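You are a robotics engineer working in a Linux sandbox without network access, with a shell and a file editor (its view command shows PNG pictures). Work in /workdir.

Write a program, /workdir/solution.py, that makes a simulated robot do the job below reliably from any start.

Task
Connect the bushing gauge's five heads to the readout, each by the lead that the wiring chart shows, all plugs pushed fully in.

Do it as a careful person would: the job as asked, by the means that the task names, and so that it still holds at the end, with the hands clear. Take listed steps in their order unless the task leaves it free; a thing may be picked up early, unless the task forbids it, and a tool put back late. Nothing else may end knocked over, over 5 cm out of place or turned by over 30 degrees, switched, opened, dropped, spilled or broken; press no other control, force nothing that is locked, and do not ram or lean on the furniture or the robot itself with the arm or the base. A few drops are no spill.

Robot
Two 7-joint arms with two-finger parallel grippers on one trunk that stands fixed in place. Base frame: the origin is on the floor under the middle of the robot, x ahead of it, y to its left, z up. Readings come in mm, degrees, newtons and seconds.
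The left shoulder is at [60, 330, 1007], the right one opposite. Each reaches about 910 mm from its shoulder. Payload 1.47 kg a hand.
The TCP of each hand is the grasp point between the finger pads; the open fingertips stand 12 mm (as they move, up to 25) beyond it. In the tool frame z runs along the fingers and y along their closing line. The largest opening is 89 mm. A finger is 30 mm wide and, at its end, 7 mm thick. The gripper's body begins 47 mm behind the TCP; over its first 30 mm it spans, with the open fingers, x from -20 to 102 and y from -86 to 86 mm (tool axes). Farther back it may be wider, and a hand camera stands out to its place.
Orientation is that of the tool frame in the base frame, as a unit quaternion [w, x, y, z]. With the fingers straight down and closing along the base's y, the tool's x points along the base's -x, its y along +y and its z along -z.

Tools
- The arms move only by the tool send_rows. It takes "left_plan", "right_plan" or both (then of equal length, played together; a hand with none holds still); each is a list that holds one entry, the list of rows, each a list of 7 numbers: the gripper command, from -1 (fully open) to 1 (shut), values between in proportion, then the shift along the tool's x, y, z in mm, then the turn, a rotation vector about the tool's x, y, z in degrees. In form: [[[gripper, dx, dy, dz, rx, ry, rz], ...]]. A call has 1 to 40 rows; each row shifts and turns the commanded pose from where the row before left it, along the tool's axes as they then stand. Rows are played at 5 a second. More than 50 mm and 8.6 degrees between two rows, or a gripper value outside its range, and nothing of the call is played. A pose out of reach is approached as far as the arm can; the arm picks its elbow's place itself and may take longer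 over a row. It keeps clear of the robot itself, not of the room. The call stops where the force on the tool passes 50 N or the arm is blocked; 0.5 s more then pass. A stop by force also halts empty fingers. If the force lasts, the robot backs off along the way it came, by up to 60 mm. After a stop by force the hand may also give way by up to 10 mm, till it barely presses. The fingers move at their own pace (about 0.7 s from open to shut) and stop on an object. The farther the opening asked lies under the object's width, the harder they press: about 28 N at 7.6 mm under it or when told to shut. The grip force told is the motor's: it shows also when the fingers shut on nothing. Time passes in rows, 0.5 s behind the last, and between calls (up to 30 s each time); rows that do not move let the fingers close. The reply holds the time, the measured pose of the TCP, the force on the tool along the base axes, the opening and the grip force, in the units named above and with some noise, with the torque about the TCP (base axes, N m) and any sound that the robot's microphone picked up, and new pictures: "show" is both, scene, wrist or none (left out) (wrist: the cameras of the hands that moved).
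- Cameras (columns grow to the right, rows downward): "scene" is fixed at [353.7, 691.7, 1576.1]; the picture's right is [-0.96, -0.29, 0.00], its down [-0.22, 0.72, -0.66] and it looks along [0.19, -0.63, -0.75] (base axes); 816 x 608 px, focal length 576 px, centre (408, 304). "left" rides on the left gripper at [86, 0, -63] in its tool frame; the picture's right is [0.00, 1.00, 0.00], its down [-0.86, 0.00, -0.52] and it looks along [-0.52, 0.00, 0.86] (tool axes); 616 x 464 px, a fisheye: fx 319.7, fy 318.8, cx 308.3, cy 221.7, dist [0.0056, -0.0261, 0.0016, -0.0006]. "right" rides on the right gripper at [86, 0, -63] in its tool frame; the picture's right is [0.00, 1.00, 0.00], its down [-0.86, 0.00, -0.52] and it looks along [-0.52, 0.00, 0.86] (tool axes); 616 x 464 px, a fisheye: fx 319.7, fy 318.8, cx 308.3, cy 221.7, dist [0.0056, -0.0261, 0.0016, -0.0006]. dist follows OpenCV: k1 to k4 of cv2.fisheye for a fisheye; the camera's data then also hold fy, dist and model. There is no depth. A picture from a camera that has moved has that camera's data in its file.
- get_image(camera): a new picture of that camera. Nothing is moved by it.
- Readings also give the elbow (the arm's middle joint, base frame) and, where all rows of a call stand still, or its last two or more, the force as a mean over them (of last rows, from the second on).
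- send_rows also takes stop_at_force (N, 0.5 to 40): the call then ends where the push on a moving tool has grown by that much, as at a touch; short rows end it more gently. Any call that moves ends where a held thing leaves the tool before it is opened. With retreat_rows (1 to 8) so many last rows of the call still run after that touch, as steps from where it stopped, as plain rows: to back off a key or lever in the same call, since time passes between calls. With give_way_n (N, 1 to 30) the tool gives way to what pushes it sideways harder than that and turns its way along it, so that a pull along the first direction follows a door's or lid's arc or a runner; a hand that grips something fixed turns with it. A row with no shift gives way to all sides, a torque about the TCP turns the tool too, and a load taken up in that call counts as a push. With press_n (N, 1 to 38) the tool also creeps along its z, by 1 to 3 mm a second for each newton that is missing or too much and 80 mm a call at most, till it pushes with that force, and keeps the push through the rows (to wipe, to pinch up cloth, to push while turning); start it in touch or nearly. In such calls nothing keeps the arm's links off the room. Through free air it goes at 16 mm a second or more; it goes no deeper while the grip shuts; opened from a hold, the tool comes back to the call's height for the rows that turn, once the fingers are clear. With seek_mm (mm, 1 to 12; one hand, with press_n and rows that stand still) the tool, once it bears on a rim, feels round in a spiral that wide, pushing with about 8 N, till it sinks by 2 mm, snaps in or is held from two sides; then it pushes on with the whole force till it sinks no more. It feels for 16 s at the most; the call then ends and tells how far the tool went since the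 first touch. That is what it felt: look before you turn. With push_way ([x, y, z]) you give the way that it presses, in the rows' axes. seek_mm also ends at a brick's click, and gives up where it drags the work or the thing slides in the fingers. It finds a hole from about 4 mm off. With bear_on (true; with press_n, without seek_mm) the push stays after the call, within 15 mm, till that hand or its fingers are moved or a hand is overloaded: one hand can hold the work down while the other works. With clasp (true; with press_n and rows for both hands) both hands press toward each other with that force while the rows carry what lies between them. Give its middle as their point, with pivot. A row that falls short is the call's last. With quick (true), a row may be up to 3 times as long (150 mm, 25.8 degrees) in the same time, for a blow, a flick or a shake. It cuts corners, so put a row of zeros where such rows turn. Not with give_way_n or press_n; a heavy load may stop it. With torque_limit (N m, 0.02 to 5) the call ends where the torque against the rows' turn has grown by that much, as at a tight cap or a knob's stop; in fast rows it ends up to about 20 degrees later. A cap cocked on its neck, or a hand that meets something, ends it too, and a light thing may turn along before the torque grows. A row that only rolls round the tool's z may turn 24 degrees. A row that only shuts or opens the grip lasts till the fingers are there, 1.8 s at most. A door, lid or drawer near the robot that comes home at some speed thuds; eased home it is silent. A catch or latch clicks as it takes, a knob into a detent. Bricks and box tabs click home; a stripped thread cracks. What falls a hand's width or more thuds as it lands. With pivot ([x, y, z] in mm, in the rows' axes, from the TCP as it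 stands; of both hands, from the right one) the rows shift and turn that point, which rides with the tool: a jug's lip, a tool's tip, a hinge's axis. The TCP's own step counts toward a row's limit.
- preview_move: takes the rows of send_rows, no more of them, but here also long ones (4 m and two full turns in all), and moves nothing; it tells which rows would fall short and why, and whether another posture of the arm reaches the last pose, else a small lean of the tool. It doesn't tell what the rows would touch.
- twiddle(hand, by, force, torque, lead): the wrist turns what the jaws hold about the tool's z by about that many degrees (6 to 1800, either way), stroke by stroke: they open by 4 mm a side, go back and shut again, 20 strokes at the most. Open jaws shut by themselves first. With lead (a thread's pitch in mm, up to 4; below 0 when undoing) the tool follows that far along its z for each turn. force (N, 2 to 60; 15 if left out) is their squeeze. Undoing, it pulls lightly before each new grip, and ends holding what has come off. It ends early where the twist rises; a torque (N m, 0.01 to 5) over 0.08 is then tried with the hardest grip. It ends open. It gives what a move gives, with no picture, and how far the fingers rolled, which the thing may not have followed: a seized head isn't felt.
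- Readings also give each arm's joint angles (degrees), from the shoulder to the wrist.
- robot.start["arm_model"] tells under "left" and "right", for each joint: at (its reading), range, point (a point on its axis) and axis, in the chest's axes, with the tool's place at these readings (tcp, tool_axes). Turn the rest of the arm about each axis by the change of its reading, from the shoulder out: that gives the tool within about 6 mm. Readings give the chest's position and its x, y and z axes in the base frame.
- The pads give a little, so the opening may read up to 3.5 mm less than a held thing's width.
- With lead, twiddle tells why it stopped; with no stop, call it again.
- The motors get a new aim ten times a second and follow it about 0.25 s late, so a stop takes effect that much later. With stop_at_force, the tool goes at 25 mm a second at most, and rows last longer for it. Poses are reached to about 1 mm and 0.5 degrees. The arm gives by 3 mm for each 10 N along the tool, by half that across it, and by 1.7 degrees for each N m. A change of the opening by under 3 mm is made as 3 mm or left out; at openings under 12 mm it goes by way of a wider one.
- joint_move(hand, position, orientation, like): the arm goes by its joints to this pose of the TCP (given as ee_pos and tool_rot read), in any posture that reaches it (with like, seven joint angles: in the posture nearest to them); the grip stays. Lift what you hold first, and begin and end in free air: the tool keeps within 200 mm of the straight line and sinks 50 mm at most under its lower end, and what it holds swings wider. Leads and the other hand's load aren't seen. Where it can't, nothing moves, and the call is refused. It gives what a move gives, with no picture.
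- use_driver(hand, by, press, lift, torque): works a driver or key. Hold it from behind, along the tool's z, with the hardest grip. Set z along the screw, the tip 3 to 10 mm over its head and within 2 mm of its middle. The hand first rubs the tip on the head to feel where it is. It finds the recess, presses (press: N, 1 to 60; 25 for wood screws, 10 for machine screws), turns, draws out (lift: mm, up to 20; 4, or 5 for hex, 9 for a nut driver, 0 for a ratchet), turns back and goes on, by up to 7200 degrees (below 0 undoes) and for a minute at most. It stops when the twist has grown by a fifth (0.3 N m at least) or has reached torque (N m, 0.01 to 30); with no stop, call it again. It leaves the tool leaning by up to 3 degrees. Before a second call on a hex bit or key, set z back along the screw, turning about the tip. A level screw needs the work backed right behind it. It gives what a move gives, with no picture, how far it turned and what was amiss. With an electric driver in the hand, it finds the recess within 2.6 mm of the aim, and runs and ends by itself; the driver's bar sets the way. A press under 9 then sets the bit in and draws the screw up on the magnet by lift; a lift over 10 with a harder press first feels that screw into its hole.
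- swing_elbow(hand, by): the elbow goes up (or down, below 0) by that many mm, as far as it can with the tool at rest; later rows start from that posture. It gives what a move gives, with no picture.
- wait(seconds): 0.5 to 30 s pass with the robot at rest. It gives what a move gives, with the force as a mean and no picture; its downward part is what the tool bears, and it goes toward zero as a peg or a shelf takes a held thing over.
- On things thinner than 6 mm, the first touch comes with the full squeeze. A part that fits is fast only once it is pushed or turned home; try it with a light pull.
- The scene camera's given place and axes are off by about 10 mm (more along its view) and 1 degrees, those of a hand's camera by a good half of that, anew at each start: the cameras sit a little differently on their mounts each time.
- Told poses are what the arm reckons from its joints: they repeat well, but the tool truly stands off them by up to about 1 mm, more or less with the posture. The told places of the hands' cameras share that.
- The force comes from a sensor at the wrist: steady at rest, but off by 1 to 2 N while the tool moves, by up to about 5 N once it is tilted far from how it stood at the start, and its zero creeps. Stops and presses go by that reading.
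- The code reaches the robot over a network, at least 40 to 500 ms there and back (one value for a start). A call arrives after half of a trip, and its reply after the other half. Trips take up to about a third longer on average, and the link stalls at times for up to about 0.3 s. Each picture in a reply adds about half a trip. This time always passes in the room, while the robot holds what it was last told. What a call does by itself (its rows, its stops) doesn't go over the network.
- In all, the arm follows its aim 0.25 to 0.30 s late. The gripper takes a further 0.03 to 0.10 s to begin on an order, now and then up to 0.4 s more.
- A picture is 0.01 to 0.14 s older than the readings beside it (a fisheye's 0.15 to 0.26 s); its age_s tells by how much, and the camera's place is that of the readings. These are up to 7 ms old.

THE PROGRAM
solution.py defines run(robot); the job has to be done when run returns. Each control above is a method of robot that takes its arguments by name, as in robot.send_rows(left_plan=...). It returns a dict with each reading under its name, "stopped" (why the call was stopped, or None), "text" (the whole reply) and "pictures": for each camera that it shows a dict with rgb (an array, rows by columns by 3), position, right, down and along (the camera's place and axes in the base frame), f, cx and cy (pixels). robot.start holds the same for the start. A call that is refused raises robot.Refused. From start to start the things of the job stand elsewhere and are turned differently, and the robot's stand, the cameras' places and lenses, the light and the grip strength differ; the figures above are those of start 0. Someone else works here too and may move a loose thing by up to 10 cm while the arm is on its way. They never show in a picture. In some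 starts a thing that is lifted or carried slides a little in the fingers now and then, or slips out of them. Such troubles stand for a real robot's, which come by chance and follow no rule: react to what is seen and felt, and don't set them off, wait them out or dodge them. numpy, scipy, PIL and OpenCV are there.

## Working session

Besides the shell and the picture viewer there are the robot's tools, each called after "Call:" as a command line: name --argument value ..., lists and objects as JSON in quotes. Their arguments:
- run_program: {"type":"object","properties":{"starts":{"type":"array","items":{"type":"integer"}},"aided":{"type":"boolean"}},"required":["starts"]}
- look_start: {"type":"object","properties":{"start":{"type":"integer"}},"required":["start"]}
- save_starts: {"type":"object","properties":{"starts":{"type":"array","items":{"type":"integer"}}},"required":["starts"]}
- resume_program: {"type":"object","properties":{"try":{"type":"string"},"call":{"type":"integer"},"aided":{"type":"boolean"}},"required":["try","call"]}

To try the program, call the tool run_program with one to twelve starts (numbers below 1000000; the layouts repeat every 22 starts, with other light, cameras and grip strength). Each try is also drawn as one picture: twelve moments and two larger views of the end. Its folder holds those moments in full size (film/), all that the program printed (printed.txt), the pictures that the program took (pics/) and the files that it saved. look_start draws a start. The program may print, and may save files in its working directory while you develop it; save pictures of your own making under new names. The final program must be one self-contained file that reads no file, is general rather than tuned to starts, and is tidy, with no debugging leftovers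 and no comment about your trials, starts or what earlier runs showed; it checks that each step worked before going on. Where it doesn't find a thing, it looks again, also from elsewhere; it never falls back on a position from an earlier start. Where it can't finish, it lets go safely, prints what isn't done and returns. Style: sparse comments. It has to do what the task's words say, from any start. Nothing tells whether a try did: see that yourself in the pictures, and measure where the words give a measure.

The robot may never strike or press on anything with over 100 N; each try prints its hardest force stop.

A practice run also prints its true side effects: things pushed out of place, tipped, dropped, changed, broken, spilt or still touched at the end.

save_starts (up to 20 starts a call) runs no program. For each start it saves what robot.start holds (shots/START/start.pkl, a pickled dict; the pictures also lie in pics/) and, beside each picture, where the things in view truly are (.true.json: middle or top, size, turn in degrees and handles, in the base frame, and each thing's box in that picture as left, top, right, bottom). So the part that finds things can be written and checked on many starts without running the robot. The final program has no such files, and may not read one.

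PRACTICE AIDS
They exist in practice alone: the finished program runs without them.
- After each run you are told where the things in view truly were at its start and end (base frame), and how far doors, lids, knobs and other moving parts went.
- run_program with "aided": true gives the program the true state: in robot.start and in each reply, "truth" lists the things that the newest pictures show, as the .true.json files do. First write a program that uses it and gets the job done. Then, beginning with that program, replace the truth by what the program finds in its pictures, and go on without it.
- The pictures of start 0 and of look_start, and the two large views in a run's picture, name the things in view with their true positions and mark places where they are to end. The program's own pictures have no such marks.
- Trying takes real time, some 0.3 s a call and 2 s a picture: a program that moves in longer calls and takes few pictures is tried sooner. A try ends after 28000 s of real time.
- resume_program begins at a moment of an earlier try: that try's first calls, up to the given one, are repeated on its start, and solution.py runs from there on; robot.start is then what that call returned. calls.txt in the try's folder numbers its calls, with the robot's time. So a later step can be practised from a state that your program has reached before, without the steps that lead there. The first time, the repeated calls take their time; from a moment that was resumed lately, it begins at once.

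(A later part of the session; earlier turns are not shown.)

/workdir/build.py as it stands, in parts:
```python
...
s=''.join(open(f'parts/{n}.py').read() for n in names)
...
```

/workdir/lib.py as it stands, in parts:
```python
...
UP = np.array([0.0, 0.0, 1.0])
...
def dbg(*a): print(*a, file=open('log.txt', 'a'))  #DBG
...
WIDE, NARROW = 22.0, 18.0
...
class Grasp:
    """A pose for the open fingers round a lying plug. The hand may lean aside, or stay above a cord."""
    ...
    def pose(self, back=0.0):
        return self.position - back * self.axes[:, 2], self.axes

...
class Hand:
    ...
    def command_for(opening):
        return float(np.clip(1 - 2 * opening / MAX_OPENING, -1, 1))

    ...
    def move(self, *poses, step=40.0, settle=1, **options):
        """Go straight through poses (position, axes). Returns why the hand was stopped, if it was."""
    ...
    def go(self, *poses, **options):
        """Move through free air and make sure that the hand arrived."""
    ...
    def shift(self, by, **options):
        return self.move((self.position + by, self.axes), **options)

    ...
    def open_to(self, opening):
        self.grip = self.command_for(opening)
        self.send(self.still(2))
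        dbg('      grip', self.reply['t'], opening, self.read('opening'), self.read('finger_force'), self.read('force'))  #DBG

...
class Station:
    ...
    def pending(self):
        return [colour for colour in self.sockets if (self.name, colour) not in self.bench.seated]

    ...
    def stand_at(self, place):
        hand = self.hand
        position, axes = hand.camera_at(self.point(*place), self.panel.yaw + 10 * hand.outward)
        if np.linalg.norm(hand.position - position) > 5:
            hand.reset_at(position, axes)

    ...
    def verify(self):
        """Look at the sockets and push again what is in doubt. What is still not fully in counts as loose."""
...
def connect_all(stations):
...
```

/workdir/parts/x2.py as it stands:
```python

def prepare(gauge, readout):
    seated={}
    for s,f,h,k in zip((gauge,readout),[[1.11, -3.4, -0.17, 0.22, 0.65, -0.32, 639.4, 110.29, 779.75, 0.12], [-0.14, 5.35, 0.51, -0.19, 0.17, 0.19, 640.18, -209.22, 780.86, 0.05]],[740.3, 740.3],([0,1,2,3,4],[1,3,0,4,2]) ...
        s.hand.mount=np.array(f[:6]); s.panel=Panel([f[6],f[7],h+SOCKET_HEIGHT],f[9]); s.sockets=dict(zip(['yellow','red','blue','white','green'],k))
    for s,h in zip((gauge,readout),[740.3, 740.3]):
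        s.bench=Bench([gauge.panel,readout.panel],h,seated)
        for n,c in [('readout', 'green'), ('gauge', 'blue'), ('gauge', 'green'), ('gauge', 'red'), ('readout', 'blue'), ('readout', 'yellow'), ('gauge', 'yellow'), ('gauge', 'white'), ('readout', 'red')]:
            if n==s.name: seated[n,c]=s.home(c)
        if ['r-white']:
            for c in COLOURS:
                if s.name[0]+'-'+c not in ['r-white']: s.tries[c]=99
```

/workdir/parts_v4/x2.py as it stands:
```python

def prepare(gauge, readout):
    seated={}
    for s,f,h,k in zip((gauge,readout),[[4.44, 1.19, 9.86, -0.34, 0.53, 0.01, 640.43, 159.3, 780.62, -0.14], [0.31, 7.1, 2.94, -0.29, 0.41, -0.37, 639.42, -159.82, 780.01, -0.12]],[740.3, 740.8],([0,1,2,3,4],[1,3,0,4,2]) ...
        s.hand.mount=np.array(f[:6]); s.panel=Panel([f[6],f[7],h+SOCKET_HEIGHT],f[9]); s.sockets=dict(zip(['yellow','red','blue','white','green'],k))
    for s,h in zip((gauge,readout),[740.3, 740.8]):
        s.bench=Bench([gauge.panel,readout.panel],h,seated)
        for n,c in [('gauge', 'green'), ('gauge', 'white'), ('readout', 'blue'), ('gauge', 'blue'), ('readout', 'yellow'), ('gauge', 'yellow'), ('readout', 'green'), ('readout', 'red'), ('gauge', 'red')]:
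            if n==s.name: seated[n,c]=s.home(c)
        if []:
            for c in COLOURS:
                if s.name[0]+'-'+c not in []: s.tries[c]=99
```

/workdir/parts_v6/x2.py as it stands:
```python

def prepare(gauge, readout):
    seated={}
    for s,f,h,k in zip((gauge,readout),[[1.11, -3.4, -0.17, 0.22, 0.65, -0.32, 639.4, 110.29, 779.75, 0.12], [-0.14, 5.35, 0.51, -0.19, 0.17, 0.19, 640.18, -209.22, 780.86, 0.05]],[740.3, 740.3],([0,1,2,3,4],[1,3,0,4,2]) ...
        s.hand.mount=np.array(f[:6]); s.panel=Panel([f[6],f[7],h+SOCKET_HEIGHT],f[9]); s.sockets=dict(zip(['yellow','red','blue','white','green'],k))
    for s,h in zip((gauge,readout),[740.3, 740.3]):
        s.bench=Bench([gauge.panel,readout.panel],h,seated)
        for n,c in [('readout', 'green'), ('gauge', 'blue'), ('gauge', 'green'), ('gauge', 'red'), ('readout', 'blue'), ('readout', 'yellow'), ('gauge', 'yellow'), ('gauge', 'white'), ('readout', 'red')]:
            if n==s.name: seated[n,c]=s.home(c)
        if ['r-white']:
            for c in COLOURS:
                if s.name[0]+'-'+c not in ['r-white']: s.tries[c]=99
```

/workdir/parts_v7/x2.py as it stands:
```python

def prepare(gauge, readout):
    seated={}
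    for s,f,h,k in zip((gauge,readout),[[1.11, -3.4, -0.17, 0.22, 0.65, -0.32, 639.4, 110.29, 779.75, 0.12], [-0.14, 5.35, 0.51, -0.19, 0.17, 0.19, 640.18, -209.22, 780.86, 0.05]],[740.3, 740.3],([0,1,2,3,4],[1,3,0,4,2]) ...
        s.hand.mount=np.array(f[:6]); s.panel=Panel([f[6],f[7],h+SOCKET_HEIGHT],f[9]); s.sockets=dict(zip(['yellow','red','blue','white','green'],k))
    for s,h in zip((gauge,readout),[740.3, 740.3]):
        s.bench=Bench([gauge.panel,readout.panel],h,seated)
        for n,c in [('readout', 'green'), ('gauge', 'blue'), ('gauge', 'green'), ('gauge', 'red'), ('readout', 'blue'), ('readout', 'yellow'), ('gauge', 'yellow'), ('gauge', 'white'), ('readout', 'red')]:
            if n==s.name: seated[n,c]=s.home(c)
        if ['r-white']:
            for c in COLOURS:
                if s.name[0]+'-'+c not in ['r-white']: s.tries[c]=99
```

Call:
run_program --starts '[104,110,111,112,113,114,115,116,117,118,119,120]'

```text
start 104: the program ran to its end; ended at 764 s after 284 calls; force stops 0; side effects: none; picture: runs/042_start104/film.png
truly, at the start (base frame, mm): yellow lead middle [655.0, 129.0, 743.0]; yellow plug middle [700.0, 419.0, 746.0], turned 166.0 degrees; yellow plug middle [611.0, -161.0, 746.0], turned -2.0 degrees; red lead middle [535.0, -12.0, 743.0]; red plug middle [484.0, 269.0, 746.0], turned -9.0 degrees; red plug middle [602.0, -294.0, 746.0], turned 19.0 degrees; blue lead middle [660.0, 69.0, 744.0]; blue plug middle [649.0, 363.0, 746.0], turned -5.0 degrees; blue plug middle [665.0, -224.0, 746.0], turned -179.0 degrees; white lead middle [515.0, -49.0, 744.0]; white plug middle [563.0, 239.0, 746.0], turned 177.0 degrees; white plug middle [501.0, -337.0, 746.0], turned -1.0 degrees; green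 lead middle [520.0, -38.0, 743.0]; green plug middle [519.0, 252.0, 746.0], turned 174.0 degrees; green plug middle [539.0, -331.0, 746.0], turned -4.0 degrees; master bushing middle [778.0, 210.0, 831.0], turned -90.0 degrees
truly, at the end (base frame, mm): yellow lead middle [612.0, 137.0, 753.0]; yellow plug middle [675.0, 300.0, 780.0], turned -90.0 degrees; yellow plug middle [675.0, -65.0, 780.0], turned -98.0 degrees; red lead middle [565.0, 44.0, 753.0]; red plug middle [675.0, 255.0, 780.0], turned -81.0 degrees; red plug middle [675.0, -155.0, 780.0], turned -88.0 degrees; blue lead middle [626.0, 120.0, 754.0]; blue plug middle [675.0, 210.0, 780.0], turned -90.0 degrees; blue plug middle [675.0, -20.0, 780.0], turned 89.0 degrees; white lead middle [550.0, -18.0, 757.0]; white plug middle [675.0, 165.0, 780.0], turned 88.0 degrees; white plug middle [675.0, -200.0, 780.0], turned -84.0 degrees; green lead middle [533.0, -2.0, 756.0]; green plug middle [675.0, 120.0, 780.0], turned -113.0 degrees; green plug middle [675.0, -110.0, 780.0], turned -90.0 degrees; master bushing middle [778.0, 210.0, 831.0], turned -90.0 degrees
All five leads are connected.

start 110: the program ran to its end; ended at 811 s after 309 calls; force stops 0; side effects: none; picture: runs/042_start110/film.png
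truly, at the start (base frame, mm): yellow lead middle [668.0, -59.0, 743.0]; yellow plug middle [667.0, 236.0, 746.0], turned 178.0 degrees; yellow plug middle [670.0, -353.0, 746.0], turned 5.0 degrees; red lead middle [537.0, 167.0, 743.0]; red plug middle [586.0, 458.0, 746.0], turned 139.0 degrees; red plug middle [488.0, -123.0, 746.0], turned -8.0 degrees; blue lead middle [609.0, -26.0, 743.0]; blue plug middle [625.0, 268.0, 746.0], turned -3.0 degrees; blue plug middle [590.0, -320.0, 746.0], turned 176.0 degrees; white lead middle [651.0, 91.0, 743.0]; white plug middle [647.0, 385.0, 746.0], turned -179.0 degrees; white plug middle [658.0, -204.0, 746.0], turned 2.0 degrees; green lead middle [565.0, 42.0, 743.0]; green plug middle [576.0, 336.0, 746.0], turned 177.0 degrees; green plug middle [554.0, -253.0, 746.0], turned -2.0 degrees; master bushing middle [778.0, 210.0, 831.0], turned -90.0 degrees
truly, at the end (base frame, mm): yellow lead middle [569.0, 91.0, 756.0]; yellow plug middle [675.0, 300.0, 780.0], turned -90.0 degrees; yellow plug middle [675.0, -65.0, 780.0], turned 110.0 degrees; red lead middle [562.0, 52.0, 755.0]; red plug middle [675.0, 255.0, 780.0], turned -88.0 degrees; red plug middle [675.0, -155.0, 780.0], turned 98.0 degrees; blue lead middle [567.0, 47.0, 758.0]; blue plug middle [675.0, 210.0, 780.0], turned 94.0 degrees; blue plug middle [675.0, -20.0, 780.0], turned 89.0 degrees; white lead middle [556.0, 5.0, 758.0]; white plug middle [675.0, 165.0, 780.0], turned -93.0 degrees; white plug middle [675.0, -200.0, 780.0], turned -89.0 degrees; green lead middle [561.0, 24.0, 758.0]; green plug middle [675.0, 120.0, 780.0], turned 90.0 degrees; green plug middle [675.0, -110.0, 780.0], turned -91.0 degrees; master bushing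 middle [778.0, 210.0, 831.0], turned -90.0 degrees
All five leads are connected.

start 111: the program ran to its end; ended at 749 s after 300 calls; force stops 0; side effects: none; picture: runs/042_start111/film.png
truly, at the start (base frame, mm): yellow lead middle [564.0, 23.0, 743.0]; yellow plug middle [606.0, 314.0, 746.0], turned 169.0 degrees; yellow plug middle [521.0, -268.0, 746.0], turned 7.0 degrees; red lead middle [450.0, 158.0, 743.0]; red plug middle [468.0, 452.0, 746.0], turned -7.0 degrees; red plug middle [434.0, -136.0, 746.0], turned 177.0 degrees; blue lead middle [568.0, 144.0, 743.0]; blue plug middle [559.0, 438.0, 746.0], turned 0.0 degrees; blue plug middle [566.0, -149.0, 746.0], turned 177.0 degrees; white lead middle [488.0, 23.0, 743.0]; white plug middle [523.0, 309.0, 746.0], turned -171.0 degrees; white plug middle [435.0, -262.0, 746.0], turned -9.0 degrees; green lead middle [477.0, 62.0, 743.0]; green plug middle [472.0, 354.0, 746.0], turned 176.0 degrees; green plug middle [482.0, -231.0, 746.0], turned -4.0 degrees
truly, at the end (base frame, mm): yellow lead middle [506.0, 155.0, 757.0]; yellow plug middle [625.0, 350.0, 780.0], turned -90.0 degrees; yellow plug middle [625.0, -15.0, 780.0], turned 55.0 degrees; red lead middle [513.0, 100.0, 759.0]; red plug middle [625.0, 305.0, 780.0], turned -93.0 degrees; red plug middle [625.0, -105.0, 780.0], turned -97.0 degrees; blue lead middle [489.0, 182.0, 758.0]; blue plug middle [625.0, 260.0, 780.0], turned -88.0 degrees; blue plug middle [625.0, 30.0, 780.0], turned -92.0 degrees; white lead middle [500.0, 38.0, 758.0]; white plug middle [625.0, 215.0, 781.0], turned 101.0 degrees; white plug middle [625.0, -150.0, 780.0], turned 91.0 degrees; green lead middle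 [485.0, 70.0, 755.0]; green plug middle [625.0, 170.0, 780.0], turned -88.0 degrees; green plug middle [625.0, -60.0, 780.0], turned -102.0 degrees; master bushing middle [728.0, 260.0, 831.0], turned -90.0 degrees
All five leads are connected.

start 112: the program ran to its end; ended at 708 s after 294 calls; force stops 0; side effects: none; picture: runs/042_start112/film.png
truly, at the start (base frame, mm): yellow lead middle [616.0, -65.0, 743.0]; yellow plug middle [615.0, 230.0, 746.0], turned 178.0 degrees; yellow plug middle [618.0, -360.0, 746.0], turned 6.0 degrees; red lead middle [482.0, -114.0, 743.0]; red plug middle [432.0, 175.0, 746.0], turned 10.0 degrees; red plug middle [531.0, -404.0, 746.0], turned 110.0 degrees; blue lead middle [569.0, -70.0, 743.0]; blue plug middle [588.0, 223.0, 746.0], turned -11.0 degrees; blue plug middle [568.0, -365.0, 746.0], turned 180.0 degrees; white lead middle [545.0, 23.0, 743.0]; white plug middle [573.0, 316.0, 746.0], turned 172.0 degrees; white plug middle [543.0, -269.0, 746.0], turned 8.0 degrees; green lead middle [452.0, -65.0, 743.0]; green plug middle [492.0, 227.0, 746.0], turned 174.0 degrees; green plug middle [426.0, -358.0, 746.0], turned -5.0 degrees; master bushing middle [728.0, 110.0, 831.0], turned -90.0 degrees
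truly, at the end (base frame, mm): yellow lead middle [508.0, 2.0, 754.0]; yellow plug middle [625.0, 200.0, 780.0], turned -89.0 degrees; yellow plug middle [625.0, -165.0, 780.0], turned -121.0 degrees; red lead middle [511.0, -57.0, 758.0]; red plug middle [625.0, 155.0, 780.0], turned -82.0 degrees; red plug middle [625.0, -255.0, 780.0], turned -95.0 degrees; blue lead middle [519.0, -45.0, 757.0]; blue plug middle [625.0, 110.0, 780.0], turned -88.0 degrees; blue plug middle [625.0, -120.0, 780.0], turned -89.0 degrees; white lead middle [524.0, -85.0, 755.0]; white plug middle [625.0, 65.0, 780.0], turned 133.0 degrees; white plug middle [625.0, -300.0, 780.0], turned -90.0 degrees; green lead middle [500.0, -88.0, 757.0]; green plug middle [625.0, 20.0, 780.0], turned -89.0 degrees; green plug middle [625.0, -210.0, 780.0], turned 96.0 degrees; master bushing middle [728.0, 110.0, 831.0], turned -90.0 degrees
All five leads are connected.

start 113: the program ran to its end; ended at 706 s after 284 calls; force stops 0; side effects: none; picture: runs/042_start113/film.png
truly, at the start (base frame, mm): yellow lead middle [634.0, -148.0, 743.0]; yellow plug middle [583.0, 142.0, 746.0], turned -179.0 degrees; yellow plug middle [685.0, -438.0, 746.0], turned 81.0 degrees; red lead middle [471.0, -29.0, 743.0]; red plug middle [466.0, 266.0, 746.0], turned 25.0 degrees; red plug middle [475.0, -324.0, 746.0], turned 3.0 degrees; blue lead middle [629.0, -42.0, 744.0]; blue plug middle [640.0, 252.0, 746.0], turned -2.0 degrees; blue plug middle [615.0, -335.0, 746.0], turned 178.0 degrees; white lead middle [515.0, -132.0, 743.0]; white plug middle [542.0, 162.0, 747.0], turned 177.0 degrees; white plug middle [490.0, -425.0, 746.0], turned -5.0 degrees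; green lead middle [536.0, 4.0, 743.0]; green plug middle [545.0, 299.0, 746.0], turned 178.0 degrees; green plug middle [530.0, -290.0, 746.0], turned -1.0 degrees
truly, at the end (base frame, mm): yellow lead middle [580.0, -10.0, 758.0]; yellow plug middle [675.0, 200.0, 780.0], turned -84.0 degrees; yellow plug middle [675.0, -165.0, 780.0], turned 89.0 degrees; red lead middle [562.0, -51.0, 757.0]; red plug middle [675.0, 155.0, 780.0], turned -88.0 degrees; red plug middle [675.0, -255.0, 780.0], turned -92.0 degrees; blue lead middle [603.0, -35.0, 758.0]; blue plug middle [675.0, 110.0, 780.0], turned 90.0 degrees; blue plug middle [675.0, -120.0, 780.0], turned -52.0 degrees; white lead middle [552.0, -115.0, 755.0]; white plug middle [675.0, 65.0, 780.0], turned -88.0 degrees; white plug middle [675.0, -300.0, 780.0], turned -94.0 degrees; green lead middle [570.0, -26.0, 761.0]; green plug middle [675.0, 20.0, 780.0], turned 90.0 degrees; green plug middle [675.0, -210.0, 780.0], turned 90.0 degrees; master bushing middle [778.0, 110.0, 831.0], turned -90.0 degrees
All five leads are connected.

start 114: the program ran to its end; ended at 764 s after 306 calls; force stops 0; side effects: none; picture: runs/042_start114/film.png
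truly, at the start (base frame, mm): yellow lead middle [549.0, -2.0, 743.0]; yellow plug middle [563.0, 292.0, 746.0], turned 175.0 degrees; yellow plug middle [534.0, -297.0, 746.0], turned 1.0 degrees; red lead middle [383.0, 105.0, 743.0]; red plug middle [388.0, 400.0, 746.0], turned 66.0 degrees; red plug middle [378.0, -190.0, 746.0], turned 1.0 degrees; blue lead middle [534.0, 140.0, 743.0]; blue plug middle [544.0, 434.0, 746.0], turned -1.0 degrees; blue plug middle [524.0, -155.0, 746.0], turned 178.0 degrees; white lead middle [473.0, 129.0, 743.0]; white plug middle [477.0, 423.0, 746.0], turned 179.0 degrees; white plug middle [470.0, -166.0, 746.0], turned 0.0 degrees; green lead middle [435.0, 28.0, 743.0]; green plug middle [441.0, 323.0, 746.0], turned 178.0 degrees; green plug middle [431.0, -266.0, 746.0], turned 0.0 degrees; master bushing middle [678.0, 260.0, 831.0], turned -90.0 degrees
truly, at the end (base frame, mm): yellow lead middle [456.0, 149.0, 755.0]; yellow plug middle [575.0, 350.0, 780.0], turned 88.0 degrees; yellow plug middle [575.0, -15.0, 780.0], turned 138.0 degrees; red lead middle [462.0, 101.0, 760.0]; red plug middle [575.0, 305.0, 780.0], turned -84.0 degrees; red plug middle [575.0, -105.0, 780.0], turned -94.0 degrees; blue lead middle [471.0, 193.0, 760.0]; blue plug middle [575.0, 260.0, 780.0], turned -89.0 degrees; blue plug middle [575.0, 30.0, 780.0], turned -95.0 degrees; white lead middle [472.0, 67.0, 755.0]; white plug middle [575.0, 215.0, 780.0], turned -93.0 degrees; white plug middle [575.0, -150.0, 780.0], turned -91.0 degrees; green lead middle [430.0, 51.0, 756.0]; green plug middle [575.0, 170.0, 780.0], turned 81.0 degrees; green plug middle [575.0, -60.0, 780.0], turned -91.0 degrees; master bushing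 middle [678.0, 260.0, 831.0], turned -90.0 degrees
All five leads are connected.

start 115: the program ran to its end; ended at 762 s after 292 calls; force stops 0; side effects: none; picture: runs/042_start115/film.png
truly, at the start (base frame, mm): yellow lead middle [613.0, -88.0, 743.0]; yellow plug middle [584.0, 206.0, 746.0], turned -176.0 degrees; yellow plug middle [641.0, -381.0, 746.0], turned 10.0 degrees; red lead middle [550.0, -86.0, 743.0]; red plug middle [538.0, 209.0, 746.0], turned 148.0 degrees; red plug middle [561.0, -380.0, 746.0], turned 4.0 degrees; blue lead middle [630.0, 69.0, 743.0]; blue plug middle [608.0, 363.0, 746.0], turned 5.0 degrees; blue plug middle [651.0, -225.0, 746.0], turned -176.0 degrees; white lead middle [569.0, 26.0, 743.0]; white plug middle [562.0, 321.0, 746.0], turned -179.0 degrees; white plug middle [579.0, -268.0, 746.0], turned 2.0 degrees; green lead middle [499.0, -8.0, 743.0]; green plug middle [509.0, 286.0, 746.0], turned 178.0 degrees; green plug middle [490.0, -303.0, 746.0], turned -1.0 degrees
truly, at the end (base frame, mm): yellow lead middle [559.0, 47.0, 756.0]; yellow plug middle [675.0, 250.0, 780.0], turned -88.0 degrees; yellow plug middle [675.0, -115.0, 780.0], turned 96.0 degrees; red lead middle [564.0, 0.0, 756.0]; red plug middle [675.0, 205.0, 780.0], turned 87.0 degrees; red plug middle [675.0, -205.0, 780.0], turned 106.0 degrees; blue lead middle [582.0, 96.0, 759.0]; blue plug middle [675.0, 160.0, 780.0], turned -88.0 degrees; blue plug middle [675.0, -70.0, 779.0], turned -99.0 degrees; white lead middle [564.0, -48.0, 755.0]; white plug middle [675.0, 115.0, 780.0], turned -90.0 degrees; white plug middle [675.0, -250.0, 780.0], turned -102.0 degrees; green lead middle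 [530.0, -43.0, 756.0]; green plug middle [675.0, 70.0, 780.0], turned -83.0 degrees; green plug middle [675.0, -160.0, 780.0], turned 95.0 degrees; master bushing middle [778.0, 160.0, 831.0], turned -90.0 degrees
All five leads are connected.

start 116: the program ran to its end; ended at 786 s after 315 calls; force stops 0; side effects: none; picture: runs/042_start116/film.png
truly, at the start (base frame, mm): yellow lead middle [591.0, 50.0, 743.0]; yellow plug middle [579.0, 340.0, 746.0], turned -175.0 degrees; yellow plug middle [606.0, -241.0, 746.0], turned 12.0 degrees; red lead middle [552.0, 189.0, 743.0]; red plug middle [530.0, 482.0, 746.0], turned -176.0 degrees; red plug middle [577.0, -105.0, 746.0], turned 6.0 degrees; blue lead middle [668.0, -18.0, 743.0]; blue plug middle [609.0, 265.0, 746.0], turned 28.0 degrees; blue plug middle [688.0, -312.0, 746.0], turned -177.0 degrees; white lead middle [653.0, 226.0, 743.0]; white plug middle [653.0, 521.0, 746.0], turned 180.0 degrees; white plug middle [656.0, -69.0, 746.0], turned 1.0 degrees; green lead middle [595.0, 44.0, 744.0]; green plug middle [476.0, 308.0, 746.0], turned -145.0 degrees; green plug middle [651.0, -242.0, 746.0], turned 10.0 degrees
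truly, at the end (base frame, mm): yellow lead middle [597.0, 118.0, 756.0]; yellow plug middle [675.0, 350.0, 780.0], turned 82.0 degrees; yellow plug middle [675.0, -15.0, 780.0], turned 90.0 degrees; red lead middle [570.0, 115.0, 754.0]; red plug middle [675.0, 305.0, 780.0], turned -86.0 degrees; red plug middle [675.0, -105.0, 780.0], turned 91.0 degrees; blue lead middle [534.0, 113.0, 757.0]; blue plug middle [675.0, 260.0, 780.0], turned -88.0 degrees; blue plug middle [675.0, 30.0, 780.0], turned -91.0 degrees; white lead middle [577.0, 69.0, 757.0]; white plug middle [675.0, 215.0, 780.0], turned 75.0 degrees; white plug middle [675.0, -150.0, 780.0], turned -90.0 degrees; green lead middle [564.0, 58.0, 756.0]; green plug middle [675.0, 170.0, 780.0], turned 88.0 degrees; green plug middle [675.0, -60.0, 780.0], turned -94.0 degrees; master bushing middle [778.0, 260.0, 831.0], turned -90.0 degrees
Trying again: the grip on the white plug is not firm.
All five leads are connected.

start 117: the program ran to its end; ended at 826 s after 318 calls; force stops 0; side effects: none; picture: runs/042_start117/film.png
truly, at the start (base frame, mm): yellow lead middle [599.0, 169.0, 743.0]; yellow plug middle [659.0, 452.0, 746.0], turned 159.0 degrees; yellow plug middle [629.0, -116.0, 746.0], turned 17.0 degrees; red lead middle [462.0, 152.0, 743.0]; red plug middle [478.0, 446.0, 746.0], turned 1.0 degrees; red plug middle [446.0, -142.0, 746.0], turned 1.0 degrees; blue lead middle [599.0, 71.0, 744.0]; blue plug middle [507.0, 341.0, 747.0], turned 32.0 degrees; blue plug middle [614.0, -221.0, 746.0], turned -179.0 degrees; white lead middle [536.0, 71.0, 743.0]; white plug middle [527.0, 366.0, 746.0], turned 180.0 degrees; white plug middle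 [548.0, -224.0, 746.0], turned 6.0 degrees; green lead middle [473.0, 30.0, 743.0]; green plug middle [488.0, 324.0, 746.0], turned 174.0 degrees; green plug middle [469.0, -264.0, 746.0], turned 0.0 degrees; master bushing middle [728.0, 260.0, 831.0], turned -90.0 degrees
truly, at the end (base frame, mm): yellow lead middle [516.0, 176.0, 754.0]; yellow plug middle [625.0, 350.0, 780.0], turned 87.0 degrees; yellow plug middle [625.0, -15.0, 780.0], turned 92.0 degrees; red lead middle [513.0, 107.0, 757.0]; red plug middle [625.0, 305.0, 780.0], turned -86.0 degrees; red plug middle [625.0, -105.0, 780.0], turned 93.0 degrees; blue lead middle [529.0, 81.0, 760.0]; blue plug middle [625.0, 260.0, 780.0], turned -88.0 degrees; blue plug middle [625.0, 30.0, 780.0], turned -90.0 degrees; white lead middle [520.0, 55.0, 754.0]; white plug middle [625.0, 215.0, 780.0], turned 88.0 degrees; white plug middle [625.0, -150.0, 780.0], turned -91.0 degrees; green lead middle [482.0, 49.0, 754.0]; green plug middle [625.0, 170.0, 780.0], turned 86.0 degrees; green plug middle [625.0, -60.0, 780.0], turned 97.0 degrees; master bushing middle [728.0, 260.0, 831.0], turned -90.0 degrees
All five leads are connected.

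start 118: the program ran to its end; ended at 770 s after 301 calls; force stops 0; side effects: none; picture: runs/042_start118/film.png
truly, at the start (base frame, mm): yellow lead middle [598.0, 35.0, 743.0]; yellow plug middle [598.0, 330.0, 746.0], turned 178.0 degrees; yellow plug middle [598.0, -260.0, 746.0], turned 6.0 degrees; red lead middle [528.0, 131.0, 743.0]; red plug middle [558.0, 423.0, 746.0], turned -10.0 degrees; red plug middle [469.0, -154.0, 747.0], turned 160.0 degrees; blue lead middle [641.0, 39.0, 743.0]; blue plug middle [638.0, 333.0, 746.0], turned 1.0 degrees; blue plug middle [643.0, -256.0, 746.0], turned 180.0 degrees; white lead middle [565.0, 63.0, 743.0]; white plug middle [579.0, 357.0, 746.0], turned 173.0 degrees; white plug middle [567.0, -232.0, 746.0], turned 1.0 degrees; green lead middle [505.0, 67.0, 743.0]; green plug middle [508.0, 361.0, 746.0], turned 179.0 degrees; green plug middle [506.0, -228.0, 746.0], turned 1.0 degrees; master bushing middle [778.0, 210.0, 831.0], turned -90.0 degrees
truly, at the end (base frame, mm): yellow lead middle [578.0, 87.0, 755.0]; yellow plug middle [675.0, 300.0, 780.0], turned 87.0 degrees; yellow plug middle [675.0, -65.0, 780.0], turned -90.0 degrees; red lead middle [570.0, 63.0, 757.0]; red plug middle [675.0, 255.0, 780.0], turned -84.0 degrees; red plug middle [675.0, -155.0, 780.0], turned -93.0 degrees; blue lead middle [613.0, 50.0, 756.0]; blue plug middle [675.0, 210.0, 780.0], turned 88.0 degrees; blue plug middle [675.0, -20.0, 780.0], turned -88.0 degrees; white lead middle [557.0, -5.0, 754.0]; white plug middle [675.0, 165.0, 780.0], turned 81.0 degrees; white plug middle [675.0, -200.0, 780.0], turned -91.0 degrees; green lead middle [530.0, 7.0, 756.0]; green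 plug middle [675.0, 120.0, 780.0], turned -86.0 degrees; green plug middle [675.0, -110.0, 780.0], turned 92.0 degrees; master bushing middle [778.0, 210.0, 831.0], turned -90.0 degrees
All five leads are connected.

start 119: the program ran to its end; ended at 896 s after 317 calls; force stops 0; side effects: none; picture: runs/042_start119/film.png
truly, at the start (base frame, mm): yellow lead middle [444.0, 15.0, 743.0]; yellow plug middle [510.0, 302.0, 746.0], turned 170.0 degrees; yellow plug middle [381.0, -273.0, 746.0], turned -12.0 degrees; red lead middle [415.0, 168.0, 743.0]; red plug middle [432.0, 463.0, 746.0], turned 11.0 degrees; red plug middle [398.0, -126.0, 746.0], turned 0.0 degrees; blue lead middle [539.0, 165.0, 743.0]; blue plug middle [563.0, 459.0, 746.0], turned -4.0 degrees; blue plug middle [513.0, -129.0, 746.0], turned 175.0 degrees; white lead middle [482.0, 99.0, 743.0]; white plug middle [491.0, 393.0, 746.0], turned 177.0 degrees; white plug middle [475.0, -195.0, 746.0], turned -1.0 degrees; green lead middle [538.0, -19.0, 743.0]; green plug middle [561.0, 275.0, 746.0], turned 175.0 degrees; green plug middle [517.0, -313.0, 746.0], turned -4.0 degrees; master bushing middle [678.0, 260.0, 831.0], turned -90.0 degrees
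truly, at the end (base frame, mm): yellow lead middle [457.0, 147.0, 757.0]; yellow plug middle [575.0, 350.0, 780.0], turned -89.0 degrees; yellow plug middle [575.0, -15.0, 780.0], turned -109.0 degrees; red lead middle [463.0, 104.0, 760.0]; red plug middle [575.0, 305.0, 780.0], turned -93.0 degrees; red plug middle [575.0, -105.0, 780.0], turned -92.0 degrees; blue lead middle [506.0, 123.0, 755.0]; blue plug middle [575.0, 260.0, 780.0], turned -90.0 degrees; blue plug middle [575.0, 30.0, 780.0], turned -92.0 degrees; white lead middle [462.0, 55.0, 755.0]; white plug middle [575.0, 215.0, 780.0], turned -92.0 degrees; white plug middle [575.0, -150.0, 780.0], turned 93.0 degrees; green lead middle [459.0, 23.0, 758.0]; green plug middle [575.0, 170.0, 780.0], turned 86.0 degrees; green plug middle [575.0, -60.0, 780.0], turned 96.0 degrees; master bushing middle [678.0, 260.0, 831.0], turned -90.0 degrees
All five leads are connected.

start 120: the program ran to its end; ended at 762 s after 286 calls; force stops 0; side effects: none; picture: runs/042_start120/film.png
truly, at the start (base frame, mm): yellow lead middle [472.0, -199.0, 743.0]; yellow plug middle [484.0, 96.0, 746.0], turned 175.0 degrees; yellow plug middle [461.0, -493.0, 746.0], turned 8.0 degrees; red lead middle [434.0, -53.0, 743.0]; red plug middle [426.0, 242.0, 746.0], turned 19.0 degrees; red plug middle [442.0, -348.0, 746.0], turned 5.0 degrees; blue lead middle [571.0, -141.0, 744.0]; blue plug middle [603.0, 152.0, 746.0], turned 175.0 degrees; blue plug middle [553.0, -435.0, 746.0], turned 3.0 degrees; white lead middle [542.0, -6.0, 743.0]; white plug middle [563.0, 286.0, 746.0], turned 175.0 degrees; white plug middle [512.0, -297.0, 746.0], turned -4.0 degrees; green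 lead middle [539.0, -33.0, 743.0]; green plug middle [474.0, 252.0, 746.0], turned -170.0 degrees; green plug middle [608.0, -317.0, 746.0], turned 19.0 degrees
truly, at the end (base frame, mm): yellow lead middle [503.0, 17.0, 755.0]; yellow plug middle [625.0, 200.0, 780.0], turned 86.0 degrees; yellow plug middle [625.0, -165.0, 780.0], turned 92.0 degrees; red lead middle [511.0, -49.0, 757.0]; red plug middle [625.0, 155.0, 780.0], turned -82.0 degrees; red plug middle [625.0, -255.0, 780.0], turned 94.0 degrees; blue lead middle [520.0, -71.0, 758.0]; blue plug middle [625.0, 110.0, 780.0], turned -85.0 degrees; blue plug middle [625.0, -120.0, 780.0], turned -91.0 degrees; white lead middle [515.0, -95.0, 756.0]; white plug middle [625.0, 65.0, 780.0], turned -86.0 degrees; white plug middle [625.0, -300.0, 780.0], turned 116.0 degrees; green lead middle [517.0, -64.0, 756.0]; green plug middle [625.0, 20.0, 780.0], turned -88.0 degrees; green plug middle [625.0, -210.0, 780.0], turned 94.0 degrees; master bushing middle [728.0, 110.0, 831.0], turned -90.0 degrees
All five leads are connected.
```

```bash
cd /workdir && cp -r parts parts_v8 && cat exp.py; cat e1.txt | head -30; sed -n 88,202p parts/p1.py; cat parts/p3.py; python check.py runs/042_start116 | sed 's/ i:[a-z]-\?[01]\.[0-9]\?//g'
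```

```text
"""exp.py RUN TIME END BODYFILE : builds an experiment that resumes there"""
import sys,subprocess
d,t,end,body=sys.argv[1:5]
print(subprocess.run(['python','res.py',d,t,end],capture_output=True,text=True).stdout.split()[0])
open('parts/x2.py','a').write(f'''
def run(robot):
    stations = [Station(Hand(robot, "left"), "gauge"), Station(Hand(robot, "right"), "readout")]
    prepare(*stations)
    s=stations[{'gr'.index(end[0])}]; hand=s.hand; colour="{end[2:]}"
'''+''.join('    '+l for l in open(body)))
subprocess.run('python build.py p1 p2 p2b p3 p4 p5 p6 x2',shell=True)
s.survey()
plug,plan=s.study(s.loose[colour]); clutter=Clutter(plan,plug); choose_grasp(clutter,plug,s.bench)
grasp=Grasp(plug,raised=CORD_THICKNESS)
grasp,mm=s.aim(grasp,grasp.pose(100))
hand.open_to(0)
hand.move(grasp.pose(grasp.depth + BARREL_RADIUS), step=1.5, stop_at_force=2)
for opening in (SNUG,28,40):
    hand.open_to(opening)
    stop=hand.move(grasp.pose(0), step=0.8, stop_at_force=3); hand.look()
    if (grasp.position - hand.position) @ grasp.axes[:, 2]<1.5: break
hand.open_to(0); hand.look()
hand.shift(20*UP,step=5); hand.look()
hand.shift(np.array([-45,0,0]),step=5,stop_at_force=4); hand.look()
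def grid(centre, right, down, width, height, step):
    """Points on a rectangle in space, laid out like a picture."""
    u = np.arange(-round(width / 2 / step), round(width / 2 / step) + 1) * step
    v = np.arange(-round(height / 2 / step), round(height / 2 / step) + 1) * step
    return centre + u[None, :, None] * right + v[:, None, None] * down


# ---------------------------------------------------------------- sockets

class Panel:
    """A row of five sockets, numbered from the left; yaw is the way into them."""

    def __init__(self, centre, yaw):
        self.centre, self.yaw = np.asarray(centre, float), yaw
        self.inward, self.right = heading(yaw), heading(yaw - 90)
        self.sockets = self.centre + np.arange(-2, 3)[:, None] * SOCKET_PITCH * self.right

    def point(self, out=0.0, right=0.0, up=0.0):
        return self.centre - out * self.inward + right * self.right + up * UP


def hole_contrast(grey, step):
    """How much each place looks like a dark hole with a lighter nut all round it."""
    n = int(6 / step) + 1
    y, x = np.mgrid[-n:n + 1, -n:n + 1] * step
    radius, sector = np.hypot(x, y), np.floor(np.arctan2(y, x) / (np.pi / 4)) % 8

    def mean(mask):
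        return np.log(cv2.filter2D(grey, -1, (mask / mask.sum()).astype(np.float32)).clip(0) + 10)

    ring = np.array([mean((radius > 3.6) & (radius < 5.8) & (sector == k)) for k in range(8)])
    return (ring.min(0) + ring.mean(0)) / 2 - mean(radius < 2.0) - 0.5 * ring.std(0)


def find_panels(view):
    """Rows of five evenly spaced holes on upright faces ahead of the camera, best first."""
    ahead = unit(view.axes[:, 2] * [1, 1, 0])
    rows = []
    for distance in (170, 220, 285, 370):
        middle = view.position + distance * ahead
        middle[2] = BENCH_HEIGHT + SOCKET_HEIGHT
        points = grid(middle, np.cross(ahead, UP), -UP, 2.4 * distance, 0.3 * distance + 40, 0.7)
        score = hole_contrast(view.sample(points).mean(2), 0.7)
        peaks = np.argwhere((score == ndimage.maximum_filter(score, 15)) & (score > 0.08))
        peaks = peaks[np.argsort(-score[tuple(peaks.T)])[:70]]
        strength = np.minimum(score[tuple(peaks.T)], 0.6)
        rays = points[tuple(peaks.T)] - view.position
        level = rays / -rays[:, 2:]
        for i, j in itertools.combinations(range(len(peaks)), 2):
            span = level[j] - level[i]
            drop = 4 * SOCKET_PITCH / np.linalg.norm(span)
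            centre = drop * (level[i] + level[j]) / 2
            if abs(unit(span) @ ahead) > 0.5 or not 0.8 < centre @ ahead / distance < 1.25:
                continue
            if abs(view.position[2] - drop - BENCH_HEIGHT - SOCKET_HEIGHT) > 20:
                continue
            wanted = unit(level[i] + np.linspace(0, 1, 5)[:, None] * span)
            miss = np.linalg.norm(wanted[:, None] - unit(rays), axis=2) * distance
            if miss.min(1).max() < 1.5:
                inward = np.cross(UP, span) * np.sign(np.cross(UP, span) @ ahead)
                found = strength[miss.argmin(1)]
                rows.append((found.mean() + found.min(), Panel(view.position + centre, yaw_of(inward))))
    panels = []
    for quality, panel in sorted(rows, key=lambda row: -row[0]):
        if quality > 0.6 and all(abs((panel.centre - p.centre) @ p.right) > 200 for p in panels):
            panels.append(panel)
            dbg('   row', round(quality, 2), panel.centre.round(1), round(panel.yaw, 1))  #DBG
    return panels


def find_hole(view, socket, right, reach):
    """The pixel of the hole that lies within reach of where a socket is expected, or None."""
    points = grid(socket, right, -UP, 2 * reach + 14, 2 * reach + 14, 0.25)
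    grey = view.sample(points).mean(2)
    if (grey == 0).mean() > 0.1:
        return None
    score = hole_contrast(grey, 0.25)
    score[np.linalg.norm(points - socket, axis=2) > reach] = 0
    if score.max() < 0.15:
        return None
    hole = points[np.unravel_index(score.argmax(), score.shape)]
    for _ in range(4):
        radius = np.linalg.norm(points - hole, axis=2)
        dark, light = np.median(grey[radius < 1.8]), np.median(grey[(radius > 3.8) & (radius < 5.5)])
        weight = np.clip((0.75 * light + 0.25 * dark - grey) / (0.5 * (light - dark) + 1e-6), 0, 1) * (radius < 4)
        if weight.sum() < 50:
            return None
        hole = np.tensordot(weight, points, 2) / weight.sum()
    return view.project(hole)


def fit_panel(pictures, panel):
    """Fit the panel's place and the camera's mount error together to pictures from several sides."""
    x = np.r_[np.zeros(6), panel.centre, panel.yaw]

    def residuals(x):
        sockets = Panel(x[6:9], x[9]).sockets
        errors = [(View(picture, x[:6]).project(sockets[list(holes)]) - list(holes.values())).ravel()
                  for picture, holes in seen if holes]
        return np.concatenate(errors + [x[:3] / 10, x[3:6] / 1.2])

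    for count, reach in [(k + 1, 13) for k in range(len(pictures))] + [(len(pictures), 3)]:
        panel, seen = Panel(x[6:9], x[9]), []
        for picture in pictures[:count]:
            view = View(picture, x[:6])
            holes = {k: find_hole(view, socket, panel.right, reach) for k, socket in enumerate(panel.sockets)}
            seen.append((picture, {k: pixel for k, pixel in holes.items() if pixel is not None}))
        if sum(len(holes) for _, holes in seen) < 3:
            raise Failure("the sockets were not seen")
        x = least_squares(residuals, x, loss="cauchy", f_scale=1.0).x
    dbg('   fit', x.round(2), [len(h) for _, h in seen], np.abs(residuals(x)[:-6]).mean().round(2), np.abs(residuals(x)[:-6]).max().round(2))  #DBG
    if sum(len(holes) >= 3 for _, holes in seen) < len(pictures) - 2 or np.median(np.abs(residuals(x))) > 1:
        raise Failure("the pictures of the sockets do not agree")
    return Panel(x[6:9], x[9]), x[:6]



# ---------------------------------------------------------------- wiring chart

def lettering(grey):
    """Darkness of the ink on a light ground."""
    return (1 - grey / np.percentile(grey, 85).clip(1)).astype(np.float32)


def read_labels(view, panel):
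    """Pictures of the words above the five sockets, cut to their extent."""
    words = []
    for socket in panel.sockets:
        ink = lettering(view.sample(grid(socket + 20 * UP, panel.right, -UP, 41, 12.5, 0.25)).mean(2))
        rows, columns = np.nonzero(ink > 0.45 * ink.max())
        words.append(ink[max(rows.min() - 3, 0):rows.max() + 4, max(columns.min() - 3, 0):columns.max() + 4])
    return words


def chart_bars(rgb):
    """Left and right ends of the four vividly coloured leads drawn on the chart, top one first."""
    grey = rgb.min(2)
    paper = np.median(rgb[grey >= np.percentile(grey, 92)], axis=0)
    hue, saturation, value = cv2.split(cv2.cvtColor((rgb / paper).astype(np.float32), cv2.COLOR_RGB2HSV))
    candidates = []
    for colour, (low, high) in HUES.items():
        mask = ((hue - low) % 360 <= (high - low) % 360) & (saturation * value > 0.17) & (saturation > 0.25)
        labels, count = ndimage.label(cv2.morphologyEx(mask.astype(np.uint8), cv2.MORPH_OPEN, disc(1)))
        bars = []
        for k in np.argsort(-np.bincount(labels.ravel())[1:])[:6]:
            pixels = np.argwhere(labels == k + 1)[:, ::-1]
            if len(pixels) < 200:
                break
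            middle, way = pixels.mean(0), np.linalg.eigh(np.cov(pixels.T))[1][:, 1]
            way = way * np.sign(way[0])
            ends = np.percentile((pixels - middle) @ way, [0.3, 99.7])
            if way[0] > 0.85 and (ends[1] - ends[0]) ** 2 > 6 * len(pixels):
                bars.append((colour, middle + ends[:, None] * way))
        candidates.append(bars)

    def scatter(bars):
        ends = np.array([bar for _, bar in bars])
        return ends[..., 0].std(0).sum() / np.ptp(ends[..., 0], axis=1).mean()

    best = min(itertools.product(*candidates), key=scatter, default=None)
    if best is None or scatter(best) > 0.3:
        raise Failure("the wiring chart was not seen")
    return sorted(best, key=lambda bar: bar[1][:, 1].mean())


def likeness(word, field):
    """The best correlation of a label's word, at any size, with a field of the chart."""
    def at(width, height):
        sized = cv2.resize(word, (width, height), interpolation=cv2.INTER_AREA)
        return cv2.matchTemplate(field, sized, cv2.TM_CCOEFF_NORMED).max(), width, height

    _, width, height = max(at(w, h) for w in range(48, 110, 3) for h in (18, 21, 24, 27))
    return max(at(width + w, height + h) for w in range(-2, 3) for h in range(-2, 3))[0]


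def assign(words, fields):
    """Which label each field names, the worst of these matches, and the lead over the next best choice."""
    scores = np.array([[likeness(word, field) for word in words] for field in fields])
    orders = np.array(list(itertools.permutations(range(5))))
    totals = scores[range(5), orders].sum(1)
    second, first = np.argsort(totals)[-2:]
    return orders[first], scores[range(5), orders[first]].min(), totals[first] - totals[second]


def read_chart(view, gauge_words, readout_words):
    """For each lead's colour, the numbers of its gauge socket and its readout socket."""
    right, down, along = view.axes.T
    rgb = view.sample(grid(view.position + 500 * along, -right, -down, 1500, 900, 1.0))
    bars = chart_bars(rgb)
    ends = np.concatenate([bar for _, bar in bars])
    readings = []
    for white in range(5):
        colours = [colour for colour, _ in bars]
        colours.insert(white, "white")
        places = np.array([[x, 20.0 + 40 * row] for row in range(5) if row != white for x in (125, 345)])
        flatten = cv2.findHomography(ends, places)[0]
        if flatten is None or np.abs(cv2.perspectiveTransform(ends[None], flatten) - places).max() > 5:
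            continue
        sheet = cv2.GaussianBlur(cv2.warpPerspective(rgb.mean(2), flatten, (470, 200)), (0, 0), 1.0)
        heads, channels = (assign(words, [lettering(sheet[40 * row:40 * row + 40, x:x + 128]) for row in range(5)])
                           for words, x in ((gauge_words, 0), (readout_words, 342)))
        dbg('   chart', colours, heads, channels)  #DBG
        if min(heads[1], channels[1]) > 0.72 and min(heads[2], channels[2]) > 0.04:
            readings.append((heads[1] + channels[1], dict(zip(colours, zip(heads[0].tolist(), channels[0].tolist())))))
    if not readings:
        raise Failure("the wiring chart could not be read")
    return max(readings, key=lambda reading: reading[0])[1]
##### runs/042_start116
g-blue 92.8 (608,265,117) c1.2 o-16 l-2.5 r0.0 regrip ft8.8
g-green 160.7 (475,308,126) ft9.6
g-white 219.5 (652,521,91) ft7.8
r-white 282.7 ROLL (600,-73,254) c3.3 o-4 l0.0 r4.6 regrip [close None] short3.5/w12.8 [FAILED the grip on the white plug is not firm] i:wNone
r-blue 367.0 (641,-182,314) c3.7 o-4 l7.5 r4.6 regrip ft15.6 i:wNone
r-red 445.9 (559,-107,270) c0.4 o-8.0 l0.0 r0.0 ft9.2 i:wNone
r-white 497.1 (512,-49,232) shed ft10.6
r-green 558.2 (652,-241,292) ft10.7
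r-yellow 612.6 (606,-242,279) ft10.6
g-yellow 667.1 (578,354,102) ft9.0
g-red 715.9 (533,407,93) ft7.3
```

```bash
cd /workdir && python check.py runs/042_start115 | sed 's/ i:[a-z]-\?[01]\.[0-9]\?//g' | tail -4; cat > e3.txt <<'EOF'
s.tries={c:min(t,1) for c,t in s.tries.items()}
o=stations[1-stations.index(s)]
def pull(c,by,drop=False):
    s.stand_at((70,0,225))
    home=s.home(c); g=Grasp(home); hand.grip=hand.command_for(WIDE)
    hand.go(g.pose(80),g.pose(22)); hand.move(g.pose(0),step=3); hand.open_to(0)
    hand.shift(-by*home.axis,step=2); hand.open_to(WIDE); hand.shift(60*UP,step=15)
seated=[c for c in s.sockets if c not in s.pending()]
s.verify(); dbg('## base',s.pending())
pull(seated[0],8); s.verify(); dbg('## pulled',seated[0],s.pending())
real=s.gaps
s.gaps=lambda:{c:g for c,g in real().items() if c!=seated[1]}
s.verify(); dbg('## hidden',seated[1],s.pending())
s.gaps=real
pull(seated[2],8); s.bench.seated.pop((s.name,seated[2])); s.verify(); dbg('## thought loose',seated[2],s.pending())
pull(seated[3],25); s.verify(); dbg('## fell out',seated[3],s.pending())
connect_all(stations); dbg('## end',s.pending(),o.pending())
EOF
grep "^==" runs/042_start115/log.txt | tail -2
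```

```text
g-red 501.2 (538,251,89) c6.4 o-20 l0.0 r0.0 regrip ft7.7
g-white 572.7 (560,271,89) ft6.7
g-green 627.4 (506,288,87) ft6.8
g-blue 685.1 (614,394,93) ft8.2
== gauge green 627.4 try 1 missing set()
== gauge blue 685.1 try 1 missing set()
```

```bash
cd /workdir && python exp.py runs/042_start115 685.1 r-white e3.txt && sed -i 's/^        if \[.r-white.\]:/        if False:/' parts/x2.py && python build.py p1 p2 p2b p3 p4 p5 p6 x2 && grep -n "if False" solution.py
```

```text
261
1394:        if False:
```

Call:
resume_program --try "runs/042_start115" --call 261

```text
start 115: the program ran to its end; ended at 1118 s after 194 calls; force stops 0; side effects: none; picture: runs/043_start115/film.png
truly, at the start (base frame, mm): yellow lead middle [613.0, -88.0, 743.0]; yellow plug middle [584.0, 206.0, 746.0], turned -176.0 degrees; yellow plug middle [641.0, -381.0, 746.0], turned 10.0 degrees; red lead middle [550.0, -86.0, 743.0]; red plug middle [538.0, 209.0, 746.0], turned 148.0 degrees; red plug middle [561.0, -380.0, 746.0], turned 4.0 degrees; blue lead middle [630.0, 69.0, 743.0]; blue plug middle [608.0, 363.0, 746.0], turned 5.0 degrees; blue plug middle [651.0, -225.0, 746.0], turned -176.0 degrees; white lead middle [569.0, 26.0, 743.0]; white plug middle [562.0, 321.0, 746.0], turned -179.0 degrees; white plug middle [579.0, -268.0, 746.0], turned 2.0 degrees; green lead middle [499.0, -8.0, 743.0]; green plug middle [509.0, 286.0, 746.0], turned 178.0 degrees; green plug middle [490.0, -303.0, 746.0], turned -1.0 degrees
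truly, at the end (base frame, mm): yellow lead middle [559.0, 45.0, 757.0]; yellow plug middle [675.0, 250.0, 780.0], turned -88.0 degrees; yellow plug middle [675.0, -115.0, 781.0], turned -86.0 degrees; red lead middle [563.0, -2.0, 756.0]; red plug middle [675.0, 205.0, 780.0], turned 87.0 degrees; red plug middle [675.0, -205.0, 780.0], turned 133.0 degrees; blue lead middle [577.0, 94.0, 760.0]; blue plug middle [675.0, 160.0, 780.0], turned -91.0 degrees; blue plug middle [675.0, -70.0, 780.0], turned -90.0 degrees; white lead middle [560.0, -50.0, 755.0]; white plug middle [675.0, 115.0, 780.0], turned -88.0 degrees; white plug middle [675.0, -250.0, 780.0], turned -91.0 degrees; green lead middle [531.0, -43.0, 756.0]; green plug middle [675.0, 70.0, 780.0], turned -84.0 degrees; green plug middle [675.0, -160.0, 780.0], turned 110.0 degrees; master bushing middle [778.0, 160.0, 831.0], turned -90.0 degrees
```

```bash
cd /workdir && grep -E "^##|push again|^==|FAILED|inspect.*(None|\[ ?-[2-9])" runs/043_start115/log.txt | cut -c1-110
```

```text
## base []
    inspect yellow None
    inspect yellow None
    inspect yellow None
   push again yellow 0.0 False
    inspect yellow None
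    inspect yellow None
    inspect yellow None
## pulled yellow ['yellow']
    inspect yellow None
   push again red 0.0 False
    inspect yellow None
## hidden red ['yellow']
    inspect yellow None
    inspect blue None
## thought loose blue ['yellow', 'blue']
    inspect yellow None
    inspect blue None
    inspect white None
    inspect yellow None
    inspect blue None
    inspect white None
    inspect yellow None
    inspect blue None
    inspect white None
   push again white 0.0 False
    inspect yellow None
    inspect blue None
    inspect white None
    inspect yellow None
    inspect blue None
    inspect white None
    inspect yellow None
    inspect blue None
    inspect white None
## fell out white ['yellow', 'blue', 'white']
== readout blue 865.6 try 2 missing set()
    inspect yellow None
    inspect white None
== readout yellow 919.7 try 2 missing set()
    inspect white None
== readout white 991.0 try 2 missing set()
== gauge blue 1061.7 try 1 missing set()
## end [] []
```

```bash
cd /workdir && cat > e3.txt <<'EOF'
def pull(c,by,drop=False):
    s.stand_at((70,0,225))
    home=s.home(c); g=Grasp(home); hand.grip=hand.command_for(WIDE)
    hand.go(g.pose(80),g.pose(22)); hand.move(g.pose(0),step=3); hand.open_to(0)
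    hand.shift(-by*home.axis,step=1); hand.open_to(WIDE); hand.shift(60*UP,step=15)
seated=[c for c in s.sockets if c not in s.pending()]
s.verify(); dbg('## base',s.pending())
pull(seated[0],5); s.verify(); dbg('## pulled',seated[0],s.pending())
pull(seated[2],5.5); s.bench.seated.pop((s.name,seated[2])); s.verify(); dbg('## thought loose',seated[2],s.pending())
pull(seated[3],4); s.verify(); dbg('## pulled',seated[3],s.pending())
connect_all(stations); dbg('## end',s.pending())
EOF
python exp.py runs/042_start115 685.1 r-white e3.txt && sed -i 's/^        if \[.r-white.\]:/        if False:/' parts/x2.py && python build.py p1 p2 p2b p3 p4 p5 p6 x2
```

```text
261
```

Call:
resume_program --try "runs/042_start115" --call 261

```text
start 115: the program ran to its end; ended at 839 s after 69 calls; force stops 0; side effects: none; picture: runs/044_start115/film.png
truly, at the start (base frame, mm): yellow lead middle [613.0, -88.0, 743.0]; yellow plug middle [584.0, 206.0, 746.0], turned -176.0 degrees; yellow plug middle [641.0, -381.0, 746.0], turned 10.0 degrees; red lead middle [550.0, -86.0, 743.0]; red plug middle [538.0, 209.0, 746.0], turned 148.0 degrees; red plug middle [561.0, -380.0, 746.0], turned 4.0 degrees; blue lead middle [630.0, 69.0, 743.0]; blue plug middle [608.0, 363.0, 746.0], turned 5.0 degrees; blue plug middle [651.0, -225.0, 746.0], turned -176.0 degrees; white lead middle [569.0, 26.0, 743.0]; white plug middle [562.0, 321.0, 746.0], turned -179.0 degrees; white plug middle [579.0, -268.0, 746.0], turned 2.0 degrees; green lead middle [499.0, -8.0, 743.0]; green plug middle [509.0, 286.0, 746.0], turned 178.0 degrees; green plug middle [490.0, -303.0, 746.0], turned -1.0 degrees
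truly, at the end (base frame, mm): yellow lead middle [558.0, 46.0, 757.0]; yellow plug middle [675.0, 250.0, 780.0], turned -88.0 degrees; yellow plug middle [674.0, -115.0, 780.0], turned 103.0 degrees; red lead middle [564.0, 0.0, 756.0]; red plug middle [675.0, 205.0, 780.0], turned 88.0 degrees; red plug middle [675.0, -205.0, 780.0], turned 106.0 degrees; blue lead middle [581.0, 96.0, 759.0]; blue plug middle [675.0, 160.0, 780.0], turned -89.0 degrees; blue plug middle [675.0, -70.0, 780.0], turned -94.0 degrees; white lead middle [564.0, -48.0, 755.0]; white plug middle [675.0, 115.0, 780.0], turned -90.0 degrees; white plug middle [674.0, -250.0, 780.0], turned -106.0 degrees; green lead middle [530.0, -43.0, 756.0]; green plug middle [675.0, 70.0, 780.0], turned -83.0 degrees; green plug middle [675.0, -160.0, 780.0], turned 95.0 degrees; master bushing middle [778.0, 160.0, 831.0], turned -90.0 degrees
```

```bash
cd /workdir && grep -E "^##|push again|^==|FAILED|inspect.*(None|\[ ?-[1-9])" runs/044_start115/log.txt | cut -c1-110
```

```text
## base []
## pulled yellow []
    inspect blue (array([-2.1, -0.4]), 0.02)
   push again blue 2.5 False
## thought loose blue []
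## pulled white []
== gauge blue 783.0 try 1 missing set()
## end []
```

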